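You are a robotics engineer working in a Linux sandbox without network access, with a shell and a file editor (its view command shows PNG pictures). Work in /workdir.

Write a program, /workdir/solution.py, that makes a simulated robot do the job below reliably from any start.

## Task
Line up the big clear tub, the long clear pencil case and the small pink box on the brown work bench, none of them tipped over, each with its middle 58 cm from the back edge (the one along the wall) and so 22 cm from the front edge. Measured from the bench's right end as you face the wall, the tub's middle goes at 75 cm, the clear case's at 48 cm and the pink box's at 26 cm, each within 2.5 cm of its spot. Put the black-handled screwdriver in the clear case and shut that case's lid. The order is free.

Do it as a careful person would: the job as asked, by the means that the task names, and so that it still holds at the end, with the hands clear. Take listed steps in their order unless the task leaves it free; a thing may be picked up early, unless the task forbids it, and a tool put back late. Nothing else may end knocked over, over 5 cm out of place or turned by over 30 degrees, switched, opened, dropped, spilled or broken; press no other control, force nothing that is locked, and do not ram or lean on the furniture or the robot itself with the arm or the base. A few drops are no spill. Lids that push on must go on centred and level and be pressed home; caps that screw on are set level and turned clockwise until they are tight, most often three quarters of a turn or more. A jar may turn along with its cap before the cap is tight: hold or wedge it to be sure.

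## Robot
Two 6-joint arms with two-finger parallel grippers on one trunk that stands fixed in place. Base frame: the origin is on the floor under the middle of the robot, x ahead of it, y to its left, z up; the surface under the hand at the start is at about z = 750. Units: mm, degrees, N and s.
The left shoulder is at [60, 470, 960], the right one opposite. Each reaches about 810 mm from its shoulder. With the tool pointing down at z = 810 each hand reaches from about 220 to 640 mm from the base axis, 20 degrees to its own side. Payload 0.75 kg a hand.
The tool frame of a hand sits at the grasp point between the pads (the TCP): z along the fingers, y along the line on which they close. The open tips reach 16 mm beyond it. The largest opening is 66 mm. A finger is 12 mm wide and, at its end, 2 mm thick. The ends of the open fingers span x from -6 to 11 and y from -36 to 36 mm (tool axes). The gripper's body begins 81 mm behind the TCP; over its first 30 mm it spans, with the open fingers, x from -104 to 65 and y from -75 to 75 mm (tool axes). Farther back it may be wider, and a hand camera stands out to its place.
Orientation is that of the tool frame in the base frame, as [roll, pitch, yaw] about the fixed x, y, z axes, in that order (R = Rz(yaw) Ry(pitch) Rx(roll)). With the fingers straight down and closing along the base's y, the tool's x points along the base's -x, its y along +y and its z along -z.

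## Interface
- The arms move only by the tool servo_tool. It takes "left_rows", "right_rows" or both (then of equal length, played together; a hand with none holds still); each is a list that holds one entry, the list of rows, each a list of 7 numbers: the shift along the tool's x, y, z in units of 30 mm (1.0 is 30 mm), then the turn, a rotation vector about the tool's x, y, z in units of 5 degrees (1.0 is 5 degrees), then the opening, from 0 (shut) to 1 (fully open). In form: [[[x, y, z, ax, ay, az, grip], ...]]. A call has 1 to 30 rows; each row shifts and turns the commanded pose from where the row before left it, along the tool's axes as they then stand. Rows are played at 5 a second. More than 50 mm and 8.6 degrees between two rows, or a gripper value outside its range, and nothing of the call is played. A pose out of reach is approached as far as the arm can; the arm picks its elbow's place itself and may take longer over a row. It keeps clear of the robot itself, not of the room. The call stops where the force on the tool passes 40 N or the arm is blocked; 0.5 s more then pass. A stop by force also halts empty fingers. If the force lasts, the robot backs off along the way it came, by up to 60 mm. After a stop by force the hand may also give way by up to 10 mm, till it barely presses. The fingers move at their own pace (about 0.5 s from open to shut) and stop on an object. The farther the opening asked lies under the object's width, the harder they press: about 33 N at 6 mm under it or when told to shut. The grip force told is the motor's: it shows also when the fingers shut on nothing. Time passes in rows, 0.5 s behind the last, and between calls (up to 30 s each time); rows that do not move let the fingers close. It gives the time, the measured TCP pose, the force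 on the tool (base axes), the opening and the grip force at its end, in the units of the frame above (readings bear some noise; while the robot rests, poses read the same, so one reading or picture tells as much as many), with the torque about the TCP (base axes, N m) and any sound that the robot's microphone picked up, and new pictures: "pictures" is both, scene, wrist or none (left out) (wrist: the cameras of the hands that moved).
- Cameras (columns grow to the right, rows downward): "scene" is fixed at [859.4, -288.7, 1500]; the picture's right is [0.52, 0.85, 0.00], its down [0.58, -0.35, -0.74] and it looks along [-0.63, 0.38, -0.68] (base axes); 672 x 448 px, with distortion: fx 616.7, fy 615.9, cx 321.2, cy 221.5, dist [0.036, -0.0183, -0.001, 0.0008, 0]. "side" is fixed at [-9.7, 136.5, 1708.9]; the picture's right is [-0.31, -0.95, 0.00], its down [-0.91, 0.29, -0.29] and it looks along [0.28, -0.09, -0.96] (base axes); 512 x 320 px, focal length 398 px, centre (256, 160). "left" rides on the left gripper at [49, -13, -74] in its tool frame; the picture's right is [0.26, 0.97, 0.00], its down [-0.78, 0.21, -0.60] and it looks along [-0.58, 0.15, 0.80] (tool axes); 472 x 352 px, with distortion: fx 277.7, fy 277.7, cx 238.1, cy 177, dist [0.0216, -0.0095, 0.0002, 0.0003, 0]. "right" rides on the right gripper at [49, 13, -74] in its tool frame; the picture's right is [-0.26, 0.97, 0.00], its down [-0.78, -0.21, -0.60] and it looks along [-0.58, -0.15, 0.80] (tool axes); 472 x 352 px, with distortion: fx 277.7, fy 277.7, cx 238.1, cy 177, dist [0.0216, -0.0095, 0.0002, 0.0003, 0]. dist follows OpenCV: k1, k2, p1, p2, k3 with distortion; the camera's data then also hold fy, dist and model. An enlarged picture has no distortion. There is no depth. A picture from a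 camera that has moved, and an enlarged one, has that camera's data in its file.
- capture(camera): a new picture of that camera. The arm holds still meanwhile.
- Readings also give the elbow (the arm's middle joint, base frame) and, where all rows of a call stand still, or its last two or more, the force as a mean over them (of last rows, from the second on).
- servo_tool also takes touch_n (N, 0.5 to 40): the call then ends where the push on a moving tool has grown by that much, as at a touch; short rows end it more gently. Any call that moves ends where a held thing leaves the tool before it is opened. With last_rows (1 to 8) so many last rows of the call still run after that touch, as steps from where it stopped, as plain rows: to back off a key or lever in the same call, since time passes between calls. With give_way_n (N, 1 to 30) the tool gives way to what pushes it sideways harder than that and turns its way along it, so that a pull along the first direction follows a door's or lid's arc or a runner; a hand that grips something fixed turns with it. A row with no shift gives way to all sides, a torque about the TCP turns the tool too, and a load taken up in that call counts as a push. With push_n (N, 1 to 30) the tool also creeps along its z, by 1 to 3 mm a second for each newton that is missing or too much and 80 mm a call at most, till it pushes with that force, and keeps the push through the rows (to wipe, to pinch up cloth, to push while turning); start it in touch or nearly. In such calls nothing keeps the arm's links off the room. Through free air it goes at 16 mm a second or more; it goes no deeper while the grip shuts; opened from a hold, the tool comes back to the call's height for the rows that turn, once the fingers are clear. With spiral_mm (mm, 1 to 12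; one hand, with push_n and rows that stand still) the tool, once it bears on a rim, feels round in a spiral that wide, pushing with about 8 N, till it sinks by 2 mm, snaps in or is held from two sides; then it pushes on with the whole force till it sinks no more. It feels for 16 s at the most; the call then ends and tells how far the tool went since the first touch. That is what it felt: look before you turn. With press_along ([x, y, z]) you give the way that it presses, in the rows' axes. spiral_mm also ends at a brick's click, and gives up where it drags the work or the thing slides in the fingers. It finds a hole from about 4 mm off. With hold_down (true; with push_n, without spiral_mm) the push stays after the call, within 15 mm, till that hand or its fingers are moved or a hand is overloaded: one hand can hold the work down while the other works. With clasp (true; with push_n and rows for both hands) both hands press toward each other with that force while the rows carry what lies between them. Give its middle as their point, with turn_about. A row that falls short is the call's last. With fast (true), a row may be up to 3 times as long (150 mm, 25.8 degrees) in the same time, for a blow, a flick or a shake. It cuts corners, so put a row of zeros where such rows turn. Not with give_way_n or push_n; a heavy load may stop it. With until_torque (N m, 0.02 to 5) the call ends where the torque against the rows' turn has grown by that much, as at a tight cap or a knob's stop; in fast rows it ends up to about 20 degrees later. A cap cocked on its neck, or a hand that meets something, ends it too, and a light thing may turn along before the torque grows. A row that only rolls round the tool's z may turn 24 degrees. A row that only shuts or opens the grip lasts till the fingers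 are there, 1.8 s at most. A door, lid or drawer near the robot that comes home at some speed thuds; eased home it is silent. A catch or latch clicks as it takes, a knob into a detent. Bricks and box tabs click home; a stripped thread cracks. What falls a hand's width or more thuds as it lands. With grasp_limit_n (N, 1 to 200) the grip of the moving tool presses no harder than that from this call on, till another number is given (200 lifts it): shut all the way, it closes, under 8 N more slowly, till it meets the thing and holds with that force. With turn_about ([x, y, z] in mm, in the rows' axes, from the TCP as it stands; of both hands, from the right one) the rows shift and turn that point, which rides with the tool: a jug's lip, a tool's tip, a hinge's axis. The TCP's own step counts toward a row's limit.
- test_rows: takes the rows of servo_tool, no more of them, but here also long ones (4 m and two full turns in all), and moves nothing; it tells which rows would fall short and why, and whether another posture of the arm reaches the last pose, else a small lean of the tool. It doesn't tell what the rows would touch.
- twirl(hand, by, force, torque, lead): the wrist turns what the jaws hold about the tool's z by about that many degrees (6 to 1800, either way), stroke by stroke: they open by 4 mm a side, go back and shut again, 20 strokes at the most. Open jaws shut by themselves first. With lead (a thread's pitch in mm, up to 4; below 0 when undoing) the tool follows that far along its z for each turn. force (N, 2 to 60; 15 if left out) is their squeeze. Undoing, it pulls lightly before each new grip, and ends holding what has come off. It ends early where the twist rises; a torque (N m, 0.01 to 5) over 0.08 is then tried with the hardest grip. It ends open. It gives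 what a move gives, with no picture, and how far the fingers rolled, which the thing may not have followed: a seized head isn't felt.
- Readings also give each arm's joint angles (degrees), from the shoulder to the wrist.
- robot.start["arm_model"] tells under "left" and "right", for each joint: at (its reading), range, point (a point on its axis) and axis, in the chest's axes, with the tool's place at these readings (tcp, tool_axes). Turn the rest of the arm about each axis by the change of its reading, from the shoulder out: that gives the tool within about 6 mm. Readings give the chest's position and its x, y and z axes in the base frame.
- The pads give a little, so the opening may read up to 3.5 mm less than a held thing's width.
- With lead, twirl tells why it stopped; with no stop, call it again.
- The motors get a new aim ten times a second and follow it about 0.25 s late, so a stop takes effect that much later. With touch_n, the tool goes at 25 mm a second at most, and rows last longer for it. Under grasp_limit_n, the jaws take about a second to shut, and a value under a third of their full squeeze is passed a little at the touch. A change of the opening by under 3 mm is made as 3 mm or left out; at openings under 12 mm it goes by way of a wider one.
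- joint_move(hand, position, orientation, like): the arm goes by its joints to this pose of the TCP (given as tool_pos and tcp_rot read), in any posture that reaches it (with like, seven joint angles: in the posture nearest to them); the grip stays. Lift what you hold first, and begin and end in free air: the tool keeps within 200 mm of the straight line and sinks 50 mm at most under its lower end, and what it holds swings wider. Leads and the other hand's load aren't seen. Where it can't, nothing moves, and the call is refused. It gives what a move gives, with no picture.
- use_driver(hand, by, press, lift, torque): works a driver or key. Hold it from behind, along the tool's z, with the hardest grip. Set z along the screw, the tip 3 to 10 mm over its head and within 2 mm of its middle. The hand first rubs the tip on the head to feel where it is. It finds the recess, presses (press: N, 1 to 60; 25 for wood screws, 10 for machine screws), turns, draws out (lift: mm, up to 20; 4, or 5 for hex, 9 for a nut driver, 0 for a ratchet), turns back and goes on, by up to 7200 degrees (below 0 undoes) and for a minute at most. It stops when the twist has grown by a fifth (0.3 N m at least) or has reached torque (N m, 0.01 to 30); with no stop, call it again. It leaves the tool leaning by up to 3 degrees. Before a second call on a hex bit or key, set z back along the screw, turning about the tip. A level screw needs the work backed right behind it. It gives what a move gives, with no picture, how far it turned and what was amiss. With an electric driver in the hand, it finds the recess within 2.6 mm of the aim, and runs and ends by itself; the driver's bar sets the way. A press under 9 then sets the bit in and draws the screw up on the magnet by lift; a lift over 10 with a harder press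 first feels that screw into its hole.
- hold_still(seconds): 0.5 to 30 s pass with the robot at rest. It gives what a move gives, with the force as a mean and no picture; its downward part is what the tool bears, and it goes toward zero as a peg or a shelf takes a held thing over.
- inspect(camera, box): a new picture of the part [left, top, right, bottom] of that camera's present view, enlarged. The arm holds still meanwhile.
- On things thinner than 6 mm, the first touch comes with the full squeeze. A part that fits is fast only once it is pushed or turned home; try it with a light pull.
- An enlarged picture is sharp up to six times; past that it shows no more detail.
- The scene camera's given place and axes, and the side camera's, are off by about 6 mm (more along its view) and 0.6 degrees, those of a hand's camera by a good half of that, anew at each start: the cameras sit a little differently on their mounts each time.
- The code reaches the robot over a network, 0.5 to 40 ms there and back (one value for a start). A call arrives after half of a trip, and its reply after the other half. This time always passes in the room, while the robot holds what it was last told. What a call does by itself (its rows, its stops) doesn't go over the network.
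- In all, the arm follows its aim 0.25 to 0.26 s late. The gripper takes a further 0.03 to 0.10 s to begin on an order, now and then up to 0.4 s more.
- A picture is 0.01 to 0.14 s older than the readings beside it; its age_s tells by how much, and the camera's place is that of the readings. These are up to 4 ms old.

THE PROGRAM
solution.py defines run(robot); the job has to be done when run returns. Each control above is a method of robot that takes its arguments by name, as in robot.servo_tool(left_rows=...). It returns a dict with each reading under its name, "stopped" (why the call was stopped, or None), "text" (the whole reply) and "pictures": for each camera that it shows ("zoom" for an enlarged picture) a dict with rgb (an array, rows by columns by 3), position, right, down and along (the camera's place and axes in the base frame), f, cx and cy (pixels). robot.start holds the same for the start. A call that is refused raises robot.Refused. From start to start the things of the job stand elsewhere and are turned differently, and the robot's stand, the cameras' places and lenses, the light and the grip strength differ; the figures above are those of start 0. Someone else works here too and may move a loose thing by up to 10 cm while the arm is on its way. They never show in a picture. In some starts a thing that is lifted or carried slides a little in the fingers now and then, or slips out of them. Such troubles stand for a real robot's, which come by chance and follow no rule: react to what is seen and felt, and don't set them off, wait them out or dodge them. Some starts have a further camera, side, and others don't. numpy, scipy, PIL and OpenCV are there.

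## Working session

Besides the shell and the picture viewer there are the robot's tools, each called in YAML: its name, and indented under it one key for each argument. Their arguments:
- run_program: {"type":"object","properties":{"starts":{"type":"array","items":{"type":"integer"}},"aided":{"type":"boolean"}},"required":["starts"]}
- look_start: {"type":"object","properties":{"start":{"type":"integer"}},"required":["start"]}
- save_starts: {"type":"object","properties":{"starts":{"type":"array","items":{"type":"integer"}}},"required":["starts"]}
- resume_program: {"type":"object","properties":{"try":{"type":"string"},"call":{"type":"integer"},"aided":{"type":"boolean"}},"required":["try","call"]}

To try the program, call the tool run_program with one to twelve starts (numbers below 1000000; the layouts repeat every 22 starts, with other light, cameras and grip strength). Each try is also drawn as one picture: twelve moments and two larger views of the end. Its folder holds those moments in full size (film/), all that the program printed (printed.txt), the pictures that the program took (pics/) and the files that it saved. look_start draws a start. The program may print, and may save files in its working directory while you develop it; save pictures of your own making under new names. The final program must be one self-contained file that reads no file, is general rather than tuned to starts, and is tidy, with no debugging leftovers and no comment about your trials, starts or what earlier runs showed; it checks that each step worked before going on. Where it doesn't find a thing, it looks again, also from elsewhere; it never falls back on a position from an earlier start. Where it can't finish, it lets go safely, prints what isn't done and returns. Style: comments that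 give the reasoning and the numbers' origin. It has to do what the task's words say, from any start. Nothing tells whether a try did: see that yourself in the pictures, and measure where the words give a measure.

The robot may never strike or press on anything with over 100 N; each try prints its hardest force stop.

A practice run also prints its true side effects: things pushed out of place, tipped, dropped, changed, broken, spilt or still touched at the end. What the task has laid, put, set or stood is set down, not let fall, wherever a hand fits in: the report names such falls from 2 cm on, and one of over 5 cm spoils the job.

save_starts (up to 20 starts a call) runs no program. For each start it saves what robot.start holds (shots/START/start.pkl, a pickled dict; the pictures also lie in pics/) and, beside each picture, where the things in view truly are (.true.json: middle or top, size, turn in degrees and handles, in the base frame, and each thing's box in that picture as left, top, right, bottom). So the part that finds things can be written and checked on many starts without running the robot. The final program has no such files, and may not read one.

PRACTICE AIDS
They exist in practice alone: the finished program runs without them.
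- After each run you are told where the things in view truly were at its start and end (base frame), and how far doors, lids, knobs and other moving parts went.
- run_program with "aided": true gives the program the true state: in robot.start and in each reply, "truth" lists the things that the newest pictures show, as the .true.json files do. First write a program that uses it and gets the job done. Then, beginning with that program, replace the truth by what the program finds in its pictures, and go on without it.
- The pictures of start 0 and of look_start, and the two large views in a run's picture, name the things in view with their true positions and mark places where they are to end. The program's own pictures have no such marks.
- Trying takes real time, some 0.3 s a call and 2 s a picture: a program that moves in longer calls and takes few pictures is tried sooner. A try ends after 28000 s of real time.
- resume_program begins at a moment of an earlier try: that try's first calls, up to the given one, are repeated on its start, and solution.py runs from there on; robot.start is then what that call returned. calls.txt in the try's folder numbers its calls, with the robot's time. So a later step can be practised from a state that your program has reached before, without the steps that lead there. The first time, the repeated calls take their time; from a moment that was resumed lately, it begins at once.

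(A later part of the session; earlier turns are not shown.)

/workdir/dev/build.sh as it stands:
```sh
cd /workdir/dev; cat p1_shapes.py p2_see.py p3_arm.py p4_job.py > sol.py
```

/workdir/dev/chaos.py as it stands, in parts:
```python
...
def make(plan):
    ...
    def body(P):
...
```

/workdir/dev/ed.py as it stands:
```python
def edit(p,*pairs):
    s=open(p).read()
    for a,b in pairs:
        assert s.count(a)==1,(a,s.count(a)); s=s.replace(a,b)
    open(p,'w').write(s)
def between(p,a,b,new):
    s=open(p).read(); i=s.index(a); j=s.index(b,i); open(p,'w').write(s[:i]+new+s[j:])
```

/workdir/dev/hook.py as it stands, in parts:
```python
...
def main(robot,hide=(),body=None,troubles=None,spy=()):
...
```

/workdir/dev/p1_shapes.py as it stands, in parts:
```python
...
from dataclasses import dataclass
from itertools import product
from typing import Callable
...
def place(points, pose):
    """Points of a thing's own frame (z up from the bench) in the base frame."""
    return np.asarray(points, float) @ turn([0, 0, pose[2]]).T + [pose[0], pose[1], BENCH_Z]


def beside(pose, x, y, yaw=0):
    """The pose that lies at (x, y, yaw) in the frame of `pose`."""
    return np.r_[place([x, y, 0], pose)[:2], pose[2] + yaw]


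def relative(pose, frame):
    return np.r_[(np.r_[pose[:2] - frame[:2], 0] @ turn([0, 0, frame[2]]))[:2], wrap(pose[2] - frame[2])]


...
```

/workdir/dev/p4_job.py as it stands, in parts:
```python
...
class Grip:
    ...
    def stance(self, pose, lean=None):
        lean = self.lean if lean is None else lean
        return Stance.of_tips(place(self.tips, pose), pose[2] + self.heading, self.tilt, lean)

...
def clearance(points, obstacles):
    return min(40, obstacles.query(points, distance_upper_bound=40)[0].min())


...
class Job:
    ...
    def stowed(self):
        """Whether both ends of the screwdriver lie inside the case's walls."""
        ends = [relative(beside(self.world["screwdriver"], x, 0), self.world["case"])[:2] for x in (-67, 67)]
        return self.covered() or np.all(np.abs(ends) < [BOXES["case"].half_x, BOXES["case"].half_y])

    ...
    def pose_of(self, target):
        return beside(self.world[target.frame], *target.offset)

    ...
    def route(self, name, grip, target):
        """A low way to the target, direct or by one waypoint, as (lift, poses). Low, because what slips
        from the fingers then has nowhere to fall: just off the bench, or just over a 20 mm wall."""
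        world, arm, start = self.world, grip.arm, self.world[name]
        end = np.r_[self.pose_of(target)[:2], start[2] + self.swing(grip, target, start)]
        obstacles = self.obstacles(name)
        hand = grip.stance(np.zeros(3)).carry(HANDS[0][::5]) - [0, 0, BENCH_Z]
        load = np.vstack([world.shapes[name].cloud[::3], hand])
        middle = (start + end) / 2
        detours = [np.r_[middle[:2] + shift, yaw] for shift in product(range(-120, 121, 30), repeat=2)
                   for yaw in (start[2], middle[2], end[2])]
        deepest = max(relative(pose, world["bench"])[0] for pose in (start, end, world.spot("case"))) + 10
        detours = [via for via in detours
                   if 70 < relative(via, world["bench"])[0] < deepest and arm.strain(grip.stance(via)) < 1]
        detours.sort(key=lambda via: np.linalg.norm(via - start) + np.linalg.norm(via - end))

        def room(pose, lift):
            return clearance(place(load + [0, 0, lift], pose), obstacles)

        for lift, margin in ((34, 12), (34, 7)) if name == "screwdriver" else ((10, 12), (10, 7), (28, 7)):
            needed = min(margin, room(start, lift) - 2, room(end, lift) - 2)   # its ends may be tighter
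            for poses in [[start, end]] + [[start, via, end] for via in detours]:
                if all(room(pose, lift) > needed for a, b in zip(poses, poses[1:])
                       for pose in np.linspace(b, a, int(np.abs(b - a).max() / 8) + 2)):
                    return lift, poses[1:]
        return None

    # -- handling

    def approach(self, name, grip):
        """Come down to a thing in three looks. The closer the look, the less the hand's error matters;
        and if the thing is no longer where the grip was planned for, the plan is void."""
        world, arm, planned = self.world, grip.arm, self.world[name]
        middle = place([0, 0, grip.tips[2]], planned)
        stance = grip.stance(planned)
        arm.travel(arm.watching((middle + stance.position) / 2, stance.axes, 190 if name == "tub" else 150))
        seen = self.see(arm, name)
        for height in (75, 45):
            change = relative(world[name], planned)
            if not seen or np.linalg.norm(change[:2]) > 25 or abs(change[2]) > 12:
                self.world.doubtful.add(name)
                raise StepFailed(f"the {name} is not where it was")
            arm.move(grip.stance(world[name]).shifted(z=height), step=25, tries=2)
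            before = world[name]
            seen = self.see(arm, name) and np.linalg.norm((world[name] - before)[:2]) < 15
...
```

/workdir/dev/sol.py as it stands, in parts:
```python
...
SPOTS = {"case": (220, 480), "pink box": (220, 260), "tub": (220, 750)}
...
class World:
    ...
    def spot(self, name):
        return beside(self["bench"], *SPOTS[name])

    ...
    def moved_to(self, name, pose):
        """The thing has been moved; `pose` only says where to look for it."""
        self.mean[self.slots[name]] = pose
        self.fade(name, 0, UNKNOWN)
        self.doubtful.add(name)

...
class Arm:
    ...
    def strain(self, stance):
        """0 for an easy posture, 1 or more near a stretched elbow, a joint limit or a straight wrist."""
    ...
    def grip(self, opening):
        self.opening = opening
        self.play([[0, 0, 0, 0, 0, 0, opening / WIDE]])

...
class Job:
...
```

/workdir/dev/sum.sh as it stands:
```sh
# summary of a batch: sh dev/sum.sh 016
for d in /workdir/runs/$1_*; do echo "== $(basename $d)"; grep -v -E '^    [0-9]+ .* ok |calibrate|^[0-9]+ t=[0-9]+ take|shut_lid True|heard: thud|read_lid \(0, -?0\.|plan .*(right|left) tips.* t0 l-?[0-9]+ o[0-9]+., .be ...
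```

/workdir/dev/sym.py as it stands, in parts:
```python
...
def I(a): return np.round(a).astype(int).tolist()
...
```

```bash
cd /workdir; for r in 016_start1 022_start18 020_start19; do echo == $r; grep -B4 -A5 -E 'left the tool|not in the fingers' runs/$r/out.txt | cut -c1-130; grep -B12 -A2 STOP runs/$r/trace.txt | cut -c1-120; done; for r in 016_start0 018_start4 024_start40; do echo == $r; grep -B3 -A3 'came down' runs/$r/out.txt | cut -c1-120; done
```

```text
== 016_start1
    204 right pink b ok 0.82 e0.82 d[-2, -2, 0]  
    207 right pink b ok 0.86 e0.80 d[-2, -2, 0]  
    210 right pink b ok 0.87 e0.79 d[-2, -2, 0]  
215 t=268 take ('pink box', 'right tips[0, 51, 6] h0 t0 o36', 'gap', 2.0, 'off', [-2, 0, 0], 'Fz', 7) 
Trouble: the right arm was stopped: stopped in row 3 (right hand): the held thing left the tool; the commanded pose is now the mea
    225 right pink b ok 0.84 e0.84 d[-5, -4, 0]  
226 t=277 plan ('pink box', ('right tips[0, 51, 6] h0 t0 o36', 'bench', [220, 260, 0])) 3s
    229 right pink b ok 0.84 e0.84 d[-4, -3, 0]  
    231 right pink b ok 0.89 e0.83 d[-3, -3, -1]  
    234 right pink b ok 0.88 e0.79 d[-3, -3, -1]  
205 r 4r 84 pos 368 -238 854 rot -180 -2 178 F -10 -9 3 gap 66.0  approach<take<carry
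206 r 1r 9 pos 372 -232 847 rot -179 -2 178 F -11 -9 2 gap 66.0  approach<take<carry
208 r 2r 30 pos 374 -229 820 rot -179 -2 178 F 2 2 6 gap 66.0  approach<take<carry
209 r 1r 5 pos 370 -233 816 rot -179 -2 178 F 3 3 4 gap 66.0  approach<take<carry
211 r 1r 12 pos 372 -235 806 rot -179 -2 178 F 1 1 6 gap 36.0  take<carry<to_spot
212 r 2r 12 pos 372 -234 794 rot -179 -2 178 F 2 2 6 gap 36.0  glide<take<carry
213 r 2r 12 pos 372 -235 783 rot -179 -2 178 F 3 1 5 gap 36.0  glide<take<carry
214 r 2r 11 pos 371 -234 772 rot -179 -3 177 F -3 -1 4 gap 36.0  glide<take<carry
215 r 1r 0 pos 371 -234 772 rot -179 -3 177 F 0 0 7 gap 2.0  grip<take<carry
216 r 2r 10 pos 369 -235 772 rot -178 -3 178 F 2 2 -4 gap 2.0  glide<bring<carry
217 r 2r 10 pos 367 -237 774 rot -178 -4 178 F -1 -1 -10 gap 2.0  glide<bring<carry
218 r 2r 10 pos 374 -234 783 rot -179 -2 178 F 5 5 -8 gap 2.0  glide<bring<carry
219 r 3r 30 pos 404 -218 795 rot -180 -1 178 F -5 -5 -1 gap 0.0 STOP sweep<bring<carry
220 r 2r 10 pos 401 -220 796 rot -179 -1 178 F -4 -2 -7 gap 0.0  glide<rise<let_go
221 r 2r 10 pos 403 -219 801 rot -180 -1 178 F 1 0 -8 gap 0.0  glide<rise<let_go
== 022_start18
    327 left tub ok 0.80 e0.72 d[-8, 4, 3]  
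    330 left tub ok 0.83 e0.62 d[-8, 4, 3]  
    333 left tub ok 0.83 e0.61 d[-8, 4, 3]  
338 t=383 take ('tub', 'left tips[0, -106, 76] h360 t0 l11 o44', 'gap', 2.7, 'off', [-2, 0, 0], 'Fz', 8) 
Trouble: the left arm was stopped: stopped in row 1 (left hand): the held thing left the tool; the commanded pose is now the measu
    350 left tub ok 0.88 e0.73 d[-8, 2, 2]  
    352 scene bench ok 0.78 e0.71 d[1, -1, 0]  
    352 scene case ok 0.80 e0.80 d[2, 2, 1]  
    352 scene pink b ok 0.85 e0.85 d[1, -2, 0]  
    352 scene tub ok 0.93 e0.93 d[-2, 2, 1]  
334 l 1r 12 pos 395 102 876 rot 173 -4 180 F 3 -3 5 gap 43.6  take<carry<to_spot
335 l 2r 12 pos 394 102 864 rot 173 -4 -180 F 3 -2 5 gap 43.6  glide<take<carry
336 l 2r 12 pos 394 101 852 rot 173 -4 -180 F 4 -2 5 gap 43.6  glide<take<carry
337 l 2r 10 pos 393 102 842 rot 173 -4 -180 F 4 -3 5 gap 43.6  glide<take<carry
338 l 1r 0 pos 393 102 842 rot 173 -4 -180 F 3 -4 8 gap 2.7  grip<take<carry
339 l 2r 10 pos 392 105 842 rot 172 -4 -180 F -12 12 -3 gap 2.7  glide<bring<carry
340 l 2r 10 pos 396 104 848 rot 172 -4 -180 F -10 10 -4 gap 2.7  glide<bring<carry
341 l 1r 5 pos 396 104 848 rot 172 -4 -180 F -1 1 -5 gap 2.7  glide<bring<carry
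342 l 1r 4 pos 395 102 848 rot 172 -4 -180 F 14 -15 -3 gap 2.7  glide<bring<carry
343 l 1r 4 pos 395 103 850 rot 172 -4 -180 F 17 -19 -4 gap 2.7  glide<bring<carry
344 l 1r 2 pos 395 103 851 rot 172 -4 -180 F 8 -11 -8 gap 2.7  glide<bring<carry
345 l 2r 14 pos 405 91 873 rot 174 -3 -178 F -15 17 -2 gap 5.5  sweep<bring<carry
346 l 2r 21 pos 404 91 871 rot 174 -3 -178 F 6 -7 1 gap 0.0 STOP sweep<bring<carry
347 l 2r 44 pos 405 96 899 rot 173 -4 -178 F -1 0 -8 gap 0.0  rise<let_go
348 l 1r 17 pos 406 97 916 rot 173 -4 -178 F -1 1 -9 gap 0.0  rise<let_go
== 020_start19
    120 left screwd ok 0.81 e0.81 d[-1, 3, 0]  
    120 left bench ok 0.49 e0.45 d[0, -13, 0]  
    123 left screwd ok 0.84 e0.67 d[-2, 2, -1]  
    126 left screwd ok 0.73 e0.64 d[-5, 12, 0]  
Trouble: the screwdriver is not in the fingers
    145 left screwd ok 0.68 e0.68 d[3, -2, -2]  
148 t=192 plan ('screwdriver', ('right tips[-20, 0, 2] h0 t20 l0 o44', 'case', [1, 10, 90])) 5s
    151 right screwd ok 0.81 e0.81 d[1, 10, 0]  
    151 right bench ok 0.70 e0.52 d[0, -14, 0]  
    154 right screwd ok 0.84 e0.72 d[-1, 9, 0]  
== 016_start0
    81 left screwd ok 0.84 e0.84 d[-3, -2, 0]  
    84 left screwd ok 0.87 e0.79 d[-3, -1, 0]  
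    87 left screwd ok 0.82 e0.76 d[-3, -1, 0]  
Trouble: the fingers came down on something at the screwdriver
    106 left screwd ok 0.85 e0.79 d[-3, -1, 0]  
107 t=131 plan ('screwdriver', ('left tips[-20, 0, 0] h0 t0 o44', 'case', [1, 0, -90])) 2s
    110 left screwd ok 0.89 e0.89 d[-2, -1, 0]  
    113 left screwd ok 0.86 e0.79 d[-2, -1, 0]  
    116 left screwd ok 0.82 e0.76 d[-2, -1, 0]  
Trouble: the fingers came down on something at the screwdriver
    136 left screwd ok 0.86 e0.80 d[-2, -1, 0]  
137 t=159 plan ('screwdriver', ('left tips[-20, 0, 0] h0 t0 o44', 'case', [1, 0, -90])) 2s
    140 left screwd ok 0.88 e0.88 d[-2, -1, 0]  
--
    162 left screwd ok 0.88 e0.88 d[-1, -1, 0]  
    165 left screwd ok 0.86 e0.79 d[-1, -1, 0]  
    168 left screwd ok 0.84 e0.77 d[-1, -1, 0]  
Trouble: the fingers came down on something at the screwdriver
Not done, or not known to be; not found: screwdriver
END {'case': [-6, 3], 'pink': [-101, -77], 'tub': [106, 44]} sd [-134, 189, -14] lid 115.0 115.0
real 427 calls 190
== 018_start4
    84 left screwd ok 0.77 e0.76 d[3, -1, 0]  
    87 left screwd ok 0.65 e0.59 d[4, 0, 0]  
    90 left screwd ok 0.58 e0.56 d[4, 1, 0]  
Trouble: the fingers came down on something at the screwdriver
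    106 left screwd ok 0.83 e0.83 d[5, 1, 0]  
106 t=142 plan ('screwdriver', None) 0s
107 t=142 plan ('screwdriver', ('left tips[-20, 0, 1] h180 t10 o44', 'bench', [122, 612, 90])) 2s
== 024_start40
    101 left bench ok 0.72 e0.58 d[-4, -7, 0]  
    104 left screwd ok 0.63 e0.59 d[-3, -5, 2]  
    104 left bench ok 0.71 e0.55 d[-4, -7, 0]  
Trouble: the fingers came down on something at the screwdriver
    117 left screwd ok 0.63 e0.62 d[-3, -5, 2]  
119 t=154 plan ('screwdriver', ('left tips[-20, 0, 3] h180 t27 l0 o44', 'case', [1, 0, 90])) 2s
    122 left screwd ok 0.71 e0.71 d[-5, -3, 1]  
```

```bash
cd /workdir/dev; python - <<'E'
from ed import *
between('p4_job.py','''        middle = (start + end) / 2
        detours''','''    # -- handling''','''        deepest = max(relative(pose, world["bench"])[0] for pose in (start, end, world.spot("case"))) + 10

        def allowed(via):
            return 70 < relative(via, world["bench"])[0] < deepest and arm.strain(grip.stance(via)) < 1

        def room(pose, lift):
            return clearance(place(load + [0, 0, lift], pose), obstacles)

        def clear(poses, lift, margin):
            needed = min(margin, room(poses[0], lift) - 2, room(poses[-1], lift) - 2)   # its ends may be tighter
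            return all(room(pose, lift) > needed for a, b in zip(poses, poses[1:])
                       for pose in np.linspace(b, a, int(np.abs(b - a).max() / 8) + 2))

        def way_to(goal, lift, margin):
            middle = (start + goal) / 2
            vias = [np.r_[middle[:2] + shift, yaw] for shift in product(range(-120, 121, 30), repeat=2)
                    for yaw in (start[2], middle[2], goal[2])]
            vias.sort(key=lambda via: np.linalg.norm(via - start) + np.linalg.norm(via - goal))
            ways = chain([[goal]], ([via, goal] for via in vias if allowed(via)))
            return next((way for way in ways if clear([start, *way], lift, margin)), None)

        if target.frame == "case":
            # Best round the case and sideways over its front wall: if the screwdriver slips there it rolls
            # off to one side, whereas across an end wall it would lie where no finger fits beside it.
            gate = np.r_[beside(world["case"], -62, target.offset[1])[:2], end[2]]
            if allowed(gate) and room(gate, 0) > 10 and clear([gate, end], 34, 7) and (way := way_to(gate, 0, 10)):
                return 34, [*way, end]
        for lift, margin in ((34, 12), (34, 7)) if name == "screwdriver" else ((10, 12), (10, 7), (28, 7)):
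            if way := way_to(end, lift, margin):
                return lift, way
        return None

''')
edit('p1_shapes.py',('from itertools import product','from itertools import chain, product'))
E
sh build.sh; sed -n '/def route/,/-- handling/p' p4_job.py | head -16; cat sym.py
```

```text
    def route(self, name, grip, target):
        """A low way to the target, direct or by one waypoint, as (lift, poses). Low, because what slips
        from the fingers then has nowhere to fall: just off the bench, or just over a 20 mm wall."""
        world, arm, start = self.world, grip.arm, self.world[name]
        end = np.r_[self.pose_of(target)[:2], start[2] + self.swing(grip, target, start)]
        obstacles = self.obstacles(name)
        hand = grip.stance(np.zeros(3)).carry(HANDS[0][::5]) - [0, 0, BENCH_Z]
        load = np.vstack([world.shapes[name].cloud[::3], hand])
        deepest = max(relative(pose, world["bench"])[0] for pose in (start, end, world.spot("case"))) + 10

        def allowed(via):
            return 70 < relative(via, world["bench"])[0] < deepest and arm.strain(grip.stance(via)) < 1

        def room(pose, lift):
            return clearance(place(load + [0, 0, lift], pose), obstacles)

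# symbolic run of the planner with perfect execution and random pushes
from data import *
import time
from multiprocessing import Pool
cv2.setNumThreads(1)
def I(a): return np.round(a).astype(int).tolist()
def can_follow(a,stances):
    for s in stances:
        if s.position[2]>830: continue
        h=np.radians(a.angles(s)[0]); back=-s.axes[0,2]
        if s.carry(sol.TIP)[0]<202+38*abs(np.sin(h))**.7-(75*back if back>0 else 170*back): return False
    return True
sol.Arm.can_follow=can_follow; sol.Arm.rest=lambda s:None
class J(sol.Job):
    def carry(s,name,targets,to_spot=False):
        p=s.plan(name,targets)
        if p is None: return False
        g,t=p; W=s.world
        if s.push(name): return True
        cargo=sol.relative(W['screwdriver'],W['case']) if name=='case' and s.stowed() else None
        W.mean[W.slots[name]]=s.pose_of(t)+s.rng.normal(0,[2,2,1])
        if cargo is not None: W.mean[W.slots['screwdriver']]=sol.beside(W['case'],*cargo)
        s.log.append(f"{name[0]}:{g.arm.name[0]}{g.tilt}{'/%d'%g.lean if name[0]=='s' and g.lean else ''}>"+('in' if t.frame=='case' else 'spot' if to_spot else '%d,%d'%t.offset[:2]))
        return True
    def push(s,name):
        W=s.world
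        if s.victim!=name: return False
        if s.skip: s.skip-=1; return False
        s.victim=None; obs=s.obstacles(name); p0=W[name]
        cargo=sol.relative(W['screwdriver'],W['case']) if name=='case' and s.stowed() else None
        for _ in range(200):
            a=s.rng.uniform(0,6.28); r=s.rng.uniform(30,100); p=p0+[r*np.cos(a),r*np.sin(a),s.rng.uniform(-20,20)]
            c=W.cloud(name,p); loc=c[:,:2]-W['bench'][:2]
            if loc.min()>8 and loc[:,0].max()<max(355,(W.cloud(name)[:,0]-W['bench'][0]).max()) and sol.gap(c,obs.data)>10:
                W.mean[W.slots[name]]=p; s.log.append(f'PUSH {name[0]}{I(p)}')
                if cargo is not None: W.mean[W.slots['screwdriver']]=sol.beside(p,*cargo)
                return True
    def shut_lid(s):
        if not s.stowed(): return False
        c,g,p,t=s.plan_lid()
        if c==np.inf: return s.make_room('case')
        if not s.push('case'): s.lid_pressed=True; s.set_lid(0); s.log.append(f'lid:{p.name[0]}{t}')
        return True
    def find(s,n): s.world.doubtful.discard(n)
    def glance(s,n): pass
def one(k):
    st=k%22; T=truth(st)
    class R: start=load(st)
    j=J(R); W=j.world; j.surveyed=True; j.log=[]; j.rng=np.random.default_rng(k)
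    j.victim=None if k<22 else j.rng.choice(['screwdriver']*3+['case']*2+['pink box','tub']); j.skip=int(j.victim=='case' and j.rng.random()<.4)
    for n in NM: W.mean[W.slots[n]]=tpose(T,n)
    b=T['work bench_top']['top']; W.mean[W.slots['bench']]=[b[0]-400,b[1]-660,0]; t=time.time()
    for _ in range(25):
        if not j.next_step(): break
    return k,st,[w for w,_ in j.missing()],' '.join(j.log).replace(', ',','),round(time.time()-t)
if __name__=='__main__':
    ks=range(int(sys.argv[1]),int(sys.argv[2])); bad=0
    with Pool(2) as P:
        for k,st,m,log,t in P.imap(one,ks):
            bad+=bool(m)
            if m or 'v' in sys.argv or len(log.split())>10: print(k,f'L{st}',m or '',log[:230],f'{t}s',flush=True)
    print('bad',bad,'of',len(ks))
```

```bash
cd /workdir/dev; python - <<'E'
from ed import *
edit('p4_job.py',('''        """A low way to the target, direct or by one waypoint, as (lift, poses). Low, because what slips
        from the fingers then has nowhere to fall: just off the bench, or just over a 20 mm wall."""''',
'''        """A low way to the target, as (lift, poses). Low, because what slips from the fingers then has
        nowhere to fall: just off the bench, or just over a 20 mm wall."""'''))
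edit('sym.py',('''        cargo=sol.relative(W['screwdriver'],W['case']) if name=='case' and s.stowed() else None
        W.mean[W.slots[name]]=s.pose_of(t)''','''        cargo=sol.relative(W['screwdriver'],W['case']) if name=='case' and s.stowed() else None
        if t.frame=='case': s.log.append('via'+str([I(sol.relative(q,W['case'])) for q in [W[name]]+s.route(name,g,t)[1][:-1]]))
        W.mean[W.slots[name]]=s.pose_of(t)'''))
E
sh build.sh; python sym.py 0 22 v; python sym.py 22 132 | cut -c1-200
```

```text
0 L0  c:l0>spot via[[-142,194,-15],[-62,0,-90]] s:l0>in lid:r18 p:r0>spot t:l0>spot 0s
1 L1  c:l12>spot via[[-183,304,56],[-62,0,90]] s:l20>in lid:r26 p:r0>spot t:l0>spot 0s
2 L2  c:r0>spot via[[-133,194,-154],[-62,0,-90]] s:l20>in lid:r18 p:r0>spot t:l0>spot 0s
3 L3  c:r0>spot c:r0>spot via[[-164,91,-91],[-62,0,-90]] s:l10/-14>in lid:r18 p:r0>spot t:l0>spot 1s
4 L4  c:r0>spot via[[-93,260,149],[-79,75,90],[-62,10,90]] s:l20/14>in lid:r18 p:r0>spot t:l0>spot 0s
5 L5  c:r12>spot via[[-81,279,-118],[-131,139,166],[-62,0,90]] s:l27>in lid:r18 p:r0>spot t:l0>spot 1s
6 L6  c:r0>spot via[[-187,302,180],[-62,10,-90]] s:l20>in lid:r18 p:r0>spot t:l0>spot 0s
7 L7  c:l0>spot via[[-163,254,68],[-62,0,90]] s:l10>in lid:r26 p:r0>spot t:l0>spot 0s
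8 L8  c:r12>spot via[[-177,187,-29],[-62,10,-90]] s:l20/14>in lid:r26 p:r0>spot t:l0>spot 0s
9 L9  c:r0>spot via[[-100,250,-33],[-62,10,-90]] s:l10>in lid:r18 p:r0>spot t:l0>spot 0s
10 L10  c:l12>spot via[[-193,95,116],[-62,0,90]] s:l10>in lid:r26 p:r0>spot t:l0>spot 0s
11 L11  c:l12>spot via[[-158,141,-121],[-62,0,-90]] s:r10>in lid:r18 p:r0>spot t:l0>spot 1s
12 L12  via[[38,263,-88]] s:l20>in c:r0>spot lid:r26 p:r0>spot t:l0>spot 0s
13 L13  c:r0>spot c:r0>spot via[[-106,198,-68],[-62,0,-90]] s:l0>in lid:r18 p:r0>spot t:l0>spot 0s
14 L14  c:r0>spot via[[-91,233,-32],[-62,0,-90]] s:l10>in lid:r18 p:r0>spot t:l0>spot 0s
15 L15  c:l0>spot via[[-145,237,-38],[-62,0,-90]] s:l0>in lid:r18 p:r0>spot t:l0>spot 0s
16 L16  c:r0>spot via[[-117,278,-134],[-62,0,-90]] s:l10>in lid:r26 p:r0>spot t:l0>spot 0s
17 L17  via[[37,240,116],[19,180,90]] s:l10>in c:l0>spot lid:r18 p:r0>spot t:l0>spot 1s
18 L18  c:r0>spot via[[-125,285,-128],[-62,0,-90]] s:l20>in lid:r18 p:r0>spot t:l0>spot 0s
19 L19  c:r0>spot via[[-204,253,87]] s:r27>in lid:r18 p:r0>spot t:l0>spot 0s
20 L20  c:r0>spot via[[-146,215,158],[-62,10,-90]] s:l10>in lid:r18 p:r0>spot t:l0>spot 0s
21 L21  c:r0>spot via[[-133,273,6],[-62,0,-90]] s:l27>in lid:r18 p:r0>spot t:l0>spot 0s
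bad 0 of 22
69 L3 ['the screwdriver is not in the case', 'the case is not shut'] c:r0>spot PUSH s[211,83,-84] t:l0>220,810 p:r0>spot t:l0>spot t:l0>220,810 t:l0>spot 6s
bad 1 of 110
```

```bash
cd /workdir/dev; cat >> chaos.py <<'E'
def lidsd(rng):
    return [('shut_lid',None,int(rng.integers(9,19)),'stop'),('bring','screwdriver',int(rng.integers(8,15)),'slip')]
def with_drag(body):
    def b(P):
        rng=np.random.default_rng(int(abs(P.start['left_tool_pos'][0]*P.start['right_tool_pos'][1])*10)+1)
        true=sol.SPOTS['case']; sol.SPOTS['case']=(220+int(rng.integers(-70,20)),480+int(rng.integers(-45,45))); print('false spot',sol.SPOTS['case'])
        sl=sol.Job.shut_lid
        def shut(s):
            r=sl(s)
            if s.lid_pressed and sol.SPOTS['case']!=true: sol.SPOTS['case']=true; s.world.moved_to('case',s.world['case']+[30,-40,0])
            return r
        sol.Job.shut_lid=shut
        body(P)
    return b
E
cat > ../solution.py <<'E'
import sys; sys.path.insert(0,'/workdir/dev')
import hook, chaos
def run(robot): hook.main(robot,troubles=7,body=chaos.with_drag(chaos.make(chaos.lidsd)))
E
```

```text
(no output)
```

run_program:
  starts: [1010,1011,1012,1013,1014,1016]
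  aided: true

```text
start 1010: the program ran to its end; ended at 468 s after 382 calls; force stops 0; side effects: none; picture: runs/030_start1010/film.png
truly, at the start (base frame, mm): clear pencil case middle [264.0, -21.0, 760.0], turned -90.0 degrees; work bench top [580.0, 110.0, 750.0], turned -90.0 degrees; screwdriver middle [252.0, 144.0, 758.0], turned 159.0 degrees; clear pencil case top [265.0, -21.0, 752.0], turned -90.0 degrees; clear pencil case lid middle [317.0, -21.0, 799.0], turned to 115.0 degrees (shut 0.0, open 115.0); storage tub middle [510.0, 250.0, 802.0], turned 87.0 degrees; pink box middle [264.0, -288.0, 761.0], turned -90.0 degrees; pink box lid middle [323.0, -288.0, 805.0], turned to 115.0 degrees (shut 0.0, open 115.0); artificial plant middle [583.0, -16.0, 781.0], turned -129.0 degrees; plush flower middle [592.0, -149.0, 768.0]; striped plush pig middle [684.0, -151.0, 776.0]
truly, at the end (base frame, mm): clear pencil case middle [399.0, -71.0, 760.0], turned -92.0 degrees; work bench top [580.0, 110.0, 750.0], turned -90.0 degrees; screwdriver middle [402.0, -62.0, 760.0], turned -93.0 degrees; clear pencil case top [399.0, -71.0, 752.0], turned -92.0 degrees; clear pencil case lid middle [397.0, -71.0, 776.0], turned to -0.0 degrees (shut 0.0, open 115.0); storage tub middle [393.0, 199.0, 802.0], turned 91.0 degrees; pink box middle [403.0, -287.0, 761.0], turned -90.0 degrees; pink box lid middle [461.0, -287.0, 805.0], turned to 115.0 degrees (shut 0.0, open 115.0)
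truly, parts that move: clear pencil case lid turns from 0 (shut) to 115 (open) degrees: 115 at the start, -0 to 115 on the way, -0 at the end; pink box lid turns from 0 (shut) to 115 (open) degrees: 115 at the start, 115 to 115 on the way, 115 at the end; drive stick turns from 0 (shut) to 25 (open) degrees: -0 at the start, -0 to -0 on the way, -0 at the end; rear wheels turns from 0 (shut) to 360 (open) degrees: 0 at the start, 0 to 0 on the way, 0 at the end; front wheels turns from 0 (shut) to 360 (open) degrees: 0 at the start, 0 to 0 on the way, 0 at the end

start 1011: the program ran to its end; ended at 731 s after 618 calls; force stops 0; side effects: none; picture: runs/030_start1011/film.png
truly, at the start (base frame, mm): clear pencil case middle [324.0, -114.0, 760.0], turned -90.0 degrees; work bench top [630.0, 110.0, 750.0], turned -90.0 degrees; screwdriver middle [330.0, 210.0, 758.0], turned 4.0 degrees; clear pencil case top [325.0, -114.0, 752.0], turned -90.0 degrees; clear pencil case lid middle [377.0, -114.0, 799.0], turned to 115.0 degrees (shut 0.0, open 115.0); storage tub middle [570.0, 210.0, 802.0], turned -90.0 degrees; pink box middle [329.0, -371.0, 761.0], turned -90.0 degrees; pink box lid middle [388.0, -371.0, 805.0], turned to 115.0 degrees (shut 0.0, open 115.0); plush flower middle [642.0, -149.0, 768.0]
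truly, at the end (base frame, mm): clear pencil case middle [454.0, -64.0, 760.0], turned -91.0 degrees; work bench top [630.0, 110.0, 750.0], turned -90.0 degrees; screwdriver middle [457.0, -60.0, 760.0], turned -94.0 degrees; clear pencil case top [454.0, -64.0, 752.0], turned -91.0 degrees; clear pencil case lid middle [452.0, -64.0, 776.0], turned to -0.0 degrees (shut 0.0, open 115.0); storage tub middle [442.0, 199.0, 802.0], turned -88.0 degrees; pink box middle [447.0, -291.0, 761.0], turned -89.0 degrees; pink box lid middle [505.0, -290.0, 805.0], turned to 115.0 degrees (shut 0.0, open 115.0)
truly, parts that move: clear pencil case lid turns from 0 (shut) to 115 (open) degrees: 115 at the start, -0 to 115 on the way, -0 at the end; pink box lid turns from 0 (shut) to 115 (open) degrees: 115 at the start, 114.7 to 115 on the way, 115 at the end; drive stick turns from 0 (shut) to 25 (open) degrees: -0 at the start, -0 to -0 on the way, -0 at the end; rear wheels turns from 0 (shut) to 360 (open) degrees: 0 at the start, 0 to 0 on the way, 0 at the end; front wheels turns from 0 (shut) to 360 (open) degrees: 0 at the start, 0 to 0 on the way, 0 at the end; light button slides from 0 (shut) to 3 (open) mm: -0 at the start, -0 to -0 on the way, -0 at the end

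start 1012: the program ran to its end; ended at 445 s after 353 calls; force stops 0; side effects: none; picture: runs/030_start1012/film.png
truly, at the start (base frame, mm): clear pencil case middle [332.0, 13.0, 760.0], turned -90.0 degrees; work bench top [580.0, 160.0, 750.0], turned -90.0 degrees; screwdriver middle [260.0, 172.0, 758.0], turned -14.0 degrees; clear pencil case top [332.0, 13.0, 752.0], turned -90.0 degrees; clear pencil case lid middle [384.0, 13.0, 799.0], turned to 115.0 degrees (shut 0.0, open 115.0); storage tub middle [506.0, 294.0, 802.0], turned -96.0 degrees; pink box middle [299.0, -317.0, 761.0], turned -90.0 degrees; pink box lid middle [358.0, -317.0, 805.0], turned to 115.0 degrees (shut 0.0, open 115.0); plush flower middle [592.0, -99.0, 768.0]; artificial plant middle [583.0, 34.0, 781.0], turned -129.0 degrees; striped plush pig middle [684.0, -101.0, 776.0]; drive stick middle [712.0, -154.0, 787.0], turned to -0.0 degrees (shut 0.0, open 25.0)
truly, at the end (base frame, mm): clear pencil case middle [400.0, -17.0, 760.0], turned -98.0 degrees; work bench top [580.0, 160.0, 750.0], turned -90.0 degrees; screwdriver middle [404.0, -20.0, 760.0], turned -97.0 degrees; clear pencil case top [400.0, -17.0, 752.0], turned -98.0 degrees; clear pencil case lid middle [398.0, -17.0, 776.0], turned to -0.0 degrees (shut 0.0, open 115.0); storage tub middle [397.0, 251.0, 802.0], turned -90.0 degrees; pink box middle [400.0, -236.0, 761.0], turned -89.0 degrees; pink box lid middle [458.0, -236.0, 805.0], turned to 115.0 degrees (shut 0.0, open 115.0)
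truly, parts that move: clear pencil case lid turns from 0 (shut) to 115 (open) degrees: 115 at the start, -0 to 115 on the way, -0 at the end; pink box lid turns from 0 (shut) to 115 (open) degrees: 115 at the start, 115 to 115 on the way, 115 at the end; drive stick turns from 0 (shut) to 25 (open) degrees: -0 at the start, -0 to -0 on the way, -0 at the end; rear wheels turns from 0 (shut) to 360 (open) degrees: 0 at the start, 0 to 0 on the way, 0 at the end; front wheels turns from 0 (shut) to 360 (open) degrees: 0 at the start, 0 to 0 on the way, 0 at the end; light button slides from 0 (shut) to 3 (open) mm: -0 at the start, -0 to -0 on the way, -0 at the end

start 1013: the program ran to its end; ended at 466 s after 396 calls; force stops 0; side effects: none; picture: runs/030_start1013/film.png
truly, at the start (base frame, mm): clear pencil case middle [360.0, -101.0, 760.0], turned -90.0 degrees; work bench top [630.0, 160.0, 750.0], turned -90.0 degrees; screwdriver middle [270.0, 285.0, 758.0], turned 56.0 degrees; clear pencil case top [360.0, -101.0, 752.0], turned -90.0 degrees; clear pencil case lid middle [412.0, -101.0, 799.0], turned to 115.0 degrees (shut 0.0, open 115.0); storage tub middle [614.0, 267.0, 802.0], turned 96.0 degrees; pink box middle [369.0, -279.0, 761.0], turned -90.0 degrees; pink box lid middle [427.0, -279.0, 805.0], turned to 115.0 degrees (shut 0.0, open 115.0); plush flower middle [642.0, -99.0, 768.0]; artificial plant middle [633.0, 34.0, 781.0], turned -129.0 degrees; striped plush pig middle [734.0, -101.0, 776.0]; drive stick middle [762.0, -154.0, 787.0], turned to -0.0 degrees (shut 0.0, open 25.0); radio car middle [790.0, -297.0, 777.0], turned 72.0 degrees; rear wheels middle [773.0, -346.0, 765.0], turned to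 0.0 degrees (shut 0.0, open 360.0)
truly, at the end (base frame, mm): clear pencil case middle [385.0, 62.0, 760.0], turned -89.0 degrees; work bench top [630.0, 160.0, 750.0], turned -90.0 degrees; screwdriver middle [339.0, -28.0, 758.0], turned 91.0 degrees; clear pencil case top [386.0, 62.0, 752.0], turned -89.0 degrees; clear pencil case lid middle [438.0, 63.0, 799.0], turned to 115.0 degrees (shut 0.0, open 115.0); storage tub middle [614.0, 267.0, 802.0], turned 96.0 degrees; pink box middle [369.0, -279.0, 761.0], turned -90.0 degrees; pink box lid middle [427.0, -279.0, 805.0], turned to 115.0 degrees (shut 0.0, open 115.0)
truly, parts that move: clear pencil case lid turns from 0 (shut) to 115 (open) degrees: 115 at the start, 96.5 to 115 on the way, 115 at the end; pink box lid turns from 0 (shut) to 115 (open) degrees: 115 at the start, 115 to 115 on the way, 115 at the end; drive stick turns from 0 (shut) to 25 (open) degrees: -0 at the start, -0 to -0 on the way, -0 at the end; rear wheels turns from 0 (shut) to 360 (open) degrees: 0 at the start, 0 to 0 on the way, 0 at the end; front wheels turns from 0 (shut) to 360 (open) degrees: 0 at the start, 0 to 0 on the way, 0 at the end

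start 1014: the program ran to its end; ended at 422 s after 353 calls; force stops 0; side effects: none; picture: runs/030_start1014/film.png
truly, at the start (base frame, mm): clear pencil case middle [282.0, -27.0, 760.0], turned -90.0 degrees; work bench top [580.0, 110.0, 750.0], turned -90.0 degrees; screwdriver middle [273.0, 124.0, 758.0], turned -154.0 degrees; clear pencil case top [283.0, -27.0, 752.0], turned -90.0 degrees; clear pencil case lid middle [335.0, -27.0, 799.0], turned to 115.0 degrees (shut 0.0, open 115.0); storage tub middle [516.0, 231.0, 802.0], turned -6.0 degrees; pink box middle [275.0, -272.0, 761.0], turned -90.0 degrees; pink box lid middle [334.0, -272.0, 805.0], turned to 115.0 degrees (shut 0.0, open 115.0); artificial plant middle [583.0, -16.0, 781.0], turned -129.0 degrees; plush flower middle [592.0, -149.0, 768.0]; striped plush pig middle [684.0, -151.0, 776.0]
truly, at the end (base frame, mm): clear pencil case middle [396.0, -71.0, 760.0], turned -92.0 degrees; work bench top [580.0, 110.0, 750.0], turned -90.0 degrees; screwdriver middle [403.0, -68.0, 760.0], turned -94.0 degrees; clear pencil case top [397.0, -71.0, 752.0], turned -92.0 degrees; clear pencil case lid middle [394.0, -71.0, 776.0], turned to -0.0 degrees (shut 0.0, open 115.0); storage tub middle [396.0, 196.0, 802.0], turned 0.0 degrees; pink box middle [399.0, -293.0, 761.0], turned -90.0 degrees; pink box lid middle [457.0, -293.0, 805.0], turned to 115.0 degrees (shut 0.0, open 115.0)
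truly, parts that move: clear pencil case lid turns from 0 (shut) to 115 (open) degrees: 115 at the start, -0 to 115 on the way, -0 at the end; pink box lid turns from 0 (shut) to 115 (open) degrees: 115 at the start, 115 to 115 on the way, 115 at the end; drive stick turns from 0 (shut) to 25 (open) degrees: -0 at the start, -0 to -0 on the way, -0 at the end; rear wheels turns from 0 (shut) to 360 (open) degrees: 0 at the start, 0 to 0 on the way, 0 at the end; front wheels turns from 0 (shut) to 360 (open) degrees: 0 at the start, 0 to 0 on the way, 0 at the end

start 1016: the program ran to its end; ended at 404 s after 348 calls; force stops 0; side effects: none; picture: runs/030_start1016/film.png
truly, at the start (base frame, mm): clear pencil case middle [298.0, -116.0, 760.0], turned -90.0 degrees; work bench top [580.0, 110.0, 750.0], turned -90.0 degrees; screwdriver middle [302.0, 187.0, 758.0], turned 151.0 degrees; clear pencil case top [299.0, -116.0, 752.0], turned -90.0 degrees; clear pencil case lid middle [351.0, -116.0, 799.0], turned to 115.0 degrees (shut 0.0, open 115.0); storage tub middle [535.0, 208.0, 802.0], turned -178.0 degrees; pink box middle [287.0, -402.0, 761.0], turned -90.0 degrees; pink box lid middle [346.0, -402.0, 805.0], turned to 115.0 degrees (shut 0.0, open 115.0); artificial plant middle [583.0, -16.0, 781.0], turned -129.0 degrees; plush flower middle [592.0, -149.0, 768.0]; striped plush pig middle [684.0, -151.0, 776.0]; drive stick middle [712.0, -204.0, 787.0], turned to -0.0 degrees (shut 0.0, open 25.0)
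truly, at the end (base frame, mm): clear pencil case middle [403.0, -65.0, 760.0], turned -94.0 degrees; work bench top [580.0, 110.0, 750.0], turned -90.0 degrees; screwdriver middle [406.0, -72.0, 760.0], turned 85.0 degrees; clear pencil case top [403.0, -65.0, 752.0], turned -94.0 degrees; clear pencil case lid middle [400.0, -65.0, 776.0], turned to -0.0 degrees (shut 0.0, open 115.0); storage tub middle [396.0, 195.0, 802.0], turned 179.0 degrees; pink box middle [402.0, -289.0, 761.0], turned -89.0 degrees; pink box lid middle [460.0, -288.0, 805.0], turned to 115.0 degrees (shut 0.0, open 115.0)
truly, parts that move: clear pencil case lid turns from 0 (shut) to 115 (open) degrees: 115 at the start, -0 to 115 on the way, -0 at the end; pink box lid turns from 0 (shut) to 115 (open) degrees: 115 at the start, 115 to 115 on the way, 115 at the end; drive stick turns from 0 (shut) to 25 (open) degrees: -0 at the start, -0 to -0 on the way, -0 at the end; rear wheels turns from 0 (shut) to 360 (open) degrees: 0 at the start, 0 to 0 on the way, 0 at the end; front wheels turns from 0 (shut) to 360 (open) degrees: 0 at the start, 0 to 0 on the way, 0 at the end; light button slides from 0 (shut) to 3 (open) mm: -0 at the start, -0 to -0 on the way, -0 at the end
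```

```bash
cd /workdir; head -2 runs/030_start1013/out.txt; grep -A400 'injected' runs/030_start1013/out.txt | cut -c1-130 | grep -v 'bench ok' | head -90; tail -3 runs/030_start1013/out.txt
```

```text
false spot (164, 481)
inject [('shut_lid', None, 9, 'stop'), ('bring', 'screwdriver', 14, 'slip')]
Trouble: injected ('bring', 'screwdriver', 14, 'slip') z=809
    130 right screwd ok 0.68 e0.68 d[-1, -5, -1]  
133 t=168 plan ('screwdriver', ('right tips[-20, 0, 4] h0 t0 l-14 o32', 'case', [1, 0, 90])) 4s
    136 right screwd ok 0.69 e0.69 d[0, -9, -1]  
    139 right screwd ok 0.81 e0.74 d[-1, -8, -1]  
    142 right screwd ok 0.82 e0.75 d[0, -9, 0]  
Trouble: the fingers came down on something at the screwdriver
    169 right screwd ok 0.69 e0.69 d[-1, -9, 0]  
172 t=209 plan ('screwdriver', ('left tips[-20, 0, 6] h180 t20 l14 o32', 'case', [1, 0, 90])) 6s
    175 left screwd ok 0.73 e0.71 d[0, -6, -1]  
    178 left screwd ok 0.72 e0.60 d[-1, -5, 0]  
    181 left screwd ok 0.70 e0.62 d[-1, -4, -1]  
202 t=244 take ('screwdriver', 'left tips[-20, 0, 8] h180 t20 l14 o32', 'gap', 18.3, 'off', [-4, 3, 4], 'Fz', -6) 
    213 left case NO 0.28 e0.43 d[-42, -12, 0]  
Trouble: the case is not where it was
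    232 right case ok 0.55 e0.56 d[1, -2, 0]  
    234 right screwd ok 0.70 e0.70 d[1, -6, -1]  
    236 scene case ok 0.68 e0.68 d[0, -3, 0]  
    237 side case ok 0.71 e0.71 d[-1, -3, 0]  
239 t=284 plan ('screwdriver', ('right tips[-20, 0, 5] h0 t10 l-14 o32', 'case', [1, 0, 90])) 1s
    242 right screwd ok 0.74 e0.74 d[0, -8, -1]  
    244 right screwd ok 0.75 e0.67 d[0, -8, -1]  
    247 right screwd ok 0.77 e0.70 d[0, -8, -1]  
266 t=316 take ('screwdriver', 'right tips[-20, 0, 8] h0 t10 l-14 o32', 'gap', 18.8, 'off', [-3, -5, 3], 'Fz', -7) 
    276 right case ok 0.64 e0.57 d[13, 94, -1]  
Trouble: the case is not where it was
    295 left case NO 0.77 e0.55 d[63, 113, -1]  4s
    297 left case ok 0.82 e0.70 d[-9, 8, -2]  
    300 right screwd ok 0.63 e0.60 d[-11, -11, -1]  
    302 scene case ok 0.76 e0.76 d[-1, -1, 0]  
    303 side case ok 0.84 e0.84 d[-1, -2, 0]  
303 t=364 plan ('screwdriver', None) 0s
303 t=364 plan ('screwdriver', None) 0s
305 t=364 plan ('case', ('left tips[-2, 96, 7] h0 t12 l0 o36', 'bench', [164, 681, 0])) 1s
    308 left case ok 0.69 e0.65 d[0, -2, 0]  
    311 left case ok 0.75 e0.56 d[0, -2, 0]  
    314 left case ok 0.82 e0.58 d[0, -2, 0]  
319 t=381 take ('case', 'left tips[-2, 96, 7] h0 t12 l0 o36', 'gap', 2.0, 'off', [0, 2, 0], 'Fz', 7) 
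Trouble: the left arm was stopped: stopped in row 4 (left hand): the held thing left the tool; the commanded pose is now the measu
    331 left case ok 0.79 e0.75 d[1, -1, -1]  4s
    333 scene case ok 0.85 e0.85 d[0, -2, 0]  
    334 side case ok 0.81 e0.81 d[1, -2, 0]  
336 t=400 plan ('screwdriver', ('right tips[-20, 0, 1] h0 t10 l0 o32', 'case', [1, 0, 90])) 1s
    339 right screwd ok 0.71 e0.71 d[-8, -7, 0]  
    342 right screwd ok 0.83 e0.75 d[0, -8, 0]  
    345 right screwd ok 0.83 e0.77 d[0, -8, 0]  
Trouble: the fingers came down on something at the screwdriver
    369 right screwd ok 0.70 e0.70 d[0, -9, 0]  
369 t=434 plan ('screwdriver', None) 0s
369 t=434 plan ('screwdriver', None) 0s
372 t=438 plan ('case', ('left tips[0, 96, 6] h0 t0 l0 o36', 'bench', [144, 701, 0])) 5s
    375 left case ok 0.78 e0.71 d[5, 2, 0]  
    378 left case ok 0.76 e0.56 d[5, 2, 0]  
    381 left case ok 0.82 e0.60 d[5, 2, 0]  
386 t=454 take ('case', 'left tips[0, 96, 5] h0 t0 l0 o36', 'gap', 2.0, 'off', [-2, 3, 0], 'Fz', 5) 
Trouble: the left arm was stopped: stopped in row 3 (left hand): the held thing left the tool; the commanded pose is now the measu
Not done: the screwdriver is not in the case; the case is not on its spot; the case is not shut; the pink box is not on its spot; 
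END {'case': [-9, 81], 'pink': [-81, -39], 'tub': [164, 17]} sd [-48, -89, 90] lid 115.0 115.0
real 728 calls 396
Not done: the screwdriver is not in the case; the case is not on its spot; the case is not shut; the pink box is not on its spot; the tub is not on its spot; the case's place is in doubt
END {'case': [-9, 81], 'pink': [-81, -39], 'tub': [164, 17]} sd [-48, -89, 90] lid 115.0 115.0
real 728 calls 396
```

```bash
cd /workdir; for s in 1010 1011 1012 1014 1016; do echo == $s; grep -E 'false spot|Trouble|plan|drag_case|shut_lid|Done|Not done' runs/030_start$s/out.txt | sed "s/[(),']//g; s/ t=[0-9]*//" | cut -c1-100; grep read_lid runs/030_start$s/out.txt | sed 's/.*read_lid //' | uniq | tr -d '\n'; echo; done
```

```text
== 1010
false spot 167 466
inject [shut_lid None 12 stop bring screwdriver 9 slip]
44 plan case left tips[0 96 6] h0 t0 l0 o36 bench [171 466 0] 2s
83 plan screwdriver left tips[-20 0 1] h0 t10 l0 o44 case [1 0 -90] 1s
Trouble: injected bring screwdriver 9 slip z=817
126 plan screwdriver left tips[-20 0 2] h0 t20 l0 o44 case [1 0 -90] 2s
Trouble: injected shut_lid None 12 stop z=836
282 shut_lid True 
308 drag_case True 
315 plan pink box right tips[0 51 6] h0 t0 l0 o36 bench [220 260 0] 2s
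351 plan tub left tips[-106 0 76] h270 t0 l11 o44 bench [220 750 0] 1s
Done.
(70, 66.5) (70, 66.2) (0, -0.0) 
== 1011
false spot 233 495
inject [shut_lid None 11 stop bring screwdriver 13 slip]
45 plan case right tips[0 -96 6] h0 t0 l0 o36 bench [237 495 0] 4s
85 plan screwdriver left tips[-20 0 3] h0 t27 l0 o44 case [1 0 -90] 1s
Trouble: injected bring screwdriver 13 slip z=813
131 plan screwdriver right tips[-20 0 1] h180 t10 l0 o44 case [1 0 -90] 2s
Trouble: the case is not where it was
201 plan screwdriver right tips[-20 0 5] h180 t10 l-14 o32 case [1 0 -90] 4s
Trouble: the case is not where it was
265 plan screwdriver None 0s
265 plan screwdriver None 0s
267 plan case right tips[0 -96 6] h0 t0 l0 o36 bench [233 275 0] 1s
309 plan screwdriver right tips[-20 0 0] h180 t0 l0 o44 case [1 0 -90] 1s
374 plan case right tips[0 -96 6] h0 t0 l0 o36 bench [237 495 0] 1s
Trouble: injected shut_lid None 11 stop z=836
516 shut_lid True 
540 drag_case True 
547 plan pink box right tips[0 51 6] h0 t0 l0 o36 bench [220 260 0] 2s
586 plan tub left tips[-106 0 76] h270 t0 l11 o44 bench [220 750 0] 1s
Done.
(70, 69.0) (70, 68.8) (0, -0.0) 
== 1012
false spot 188 490
inject [shut_lid None 14 stop bring screwdriver 8 slip]
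43 plan case right tips[0 -96 6] h0 t0 l0 o36 bench [192 490 0] 4s
80 plan screwdriver left tips[-20 0 0] h0 t0 l0 o44 case [1 0 -90] 1s
Trouble: injected bring screwdriver 8 slip z=818
118 plan screwdriver left tips[-20 0 1] h0 t10 l0 o44 case [1 0 -90] 3s
Trouble: injected shut_lid None 14 stop z=830
Trouble: the case is not where it was
258 shut_lid True 
282 drag_case True 
289 plan pink box right tips[0 51 6] h0 t0 l0 o36 bench [220 260 0] 1s
324 plan tub left tips[-106 0 76] h270 t0 l11 o44 bench [220 750 0] 1s
Done.
(50, 53.3) (60, 53.3) (50, 53.3) (50, 29.0) (50, 3.6) (0, 3.6) (0, -0.0) 
== 1014
false spot 221 448
inject [shut_lid None 18 stop bring screwdriver 13 slip]
44 plan case right tips[0 -96 6] h0 t0 l0 o36 bench [225 448 0] 4s
83 plan screwdriver left tips[-20 0 3] h0 t27 l0 o44 case [1 0 -90] 1s
Trouble: injected bring screwdriver 13 slip z=810
134 plan screwdriver right tips[-20 0 0] h180 t0 l0 o44 case [1 0 -90] 3s
Trouble: injected shut_lid None 18 stop z=781
254 shut_lid True 
279 drag_case True 
286 plan pink box right tips[0 51 6] h0 t0 l0 o36 bench [220 260 0] 2s
323 plan tub left tips[-106 0 76] h270 t0 l11 o44 bench [220 750 0] 1s
Done.
(50, 52.5) (60, 52.5) (50, 52.5) (60, 52.5) (0, -0.0) 
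== 1016
false spot 225 484
inject [shut_lid None 15 stop bring screwdriver 8 slip]
43 plan case right tips[0 -96 6] h0 t0 l0 o36 bench [229 484 0] 4s
80 plan screwdriver left tips[-20 0 6] h180 t20 l14 o32 case [1 10 90] 1s
Trouble: injected bring screwdriver 8 slip z=822
124 plan screwdriver right tips[-20 0 0] h0 t0 l0 o44 case [1 0 90] 6s
Trouble: injected shut_lid None 15 stop z=774
250 shut_lid True 
257 plan pink box right tips[0 51 6] h0 t0 l0 o36 bench [220 260 0] 1s
296 plan tub left tips[-106 0 76] h270 t0 l11 o44 bench [220 750 0] 1s
Trouble: the tub is not where it was
312 plan tub left tips[-106 0 76] h270 t12 l11 o44 bench [220 750 0] 1s
Done.
(50, 49.8) (0, -0.0) 
```

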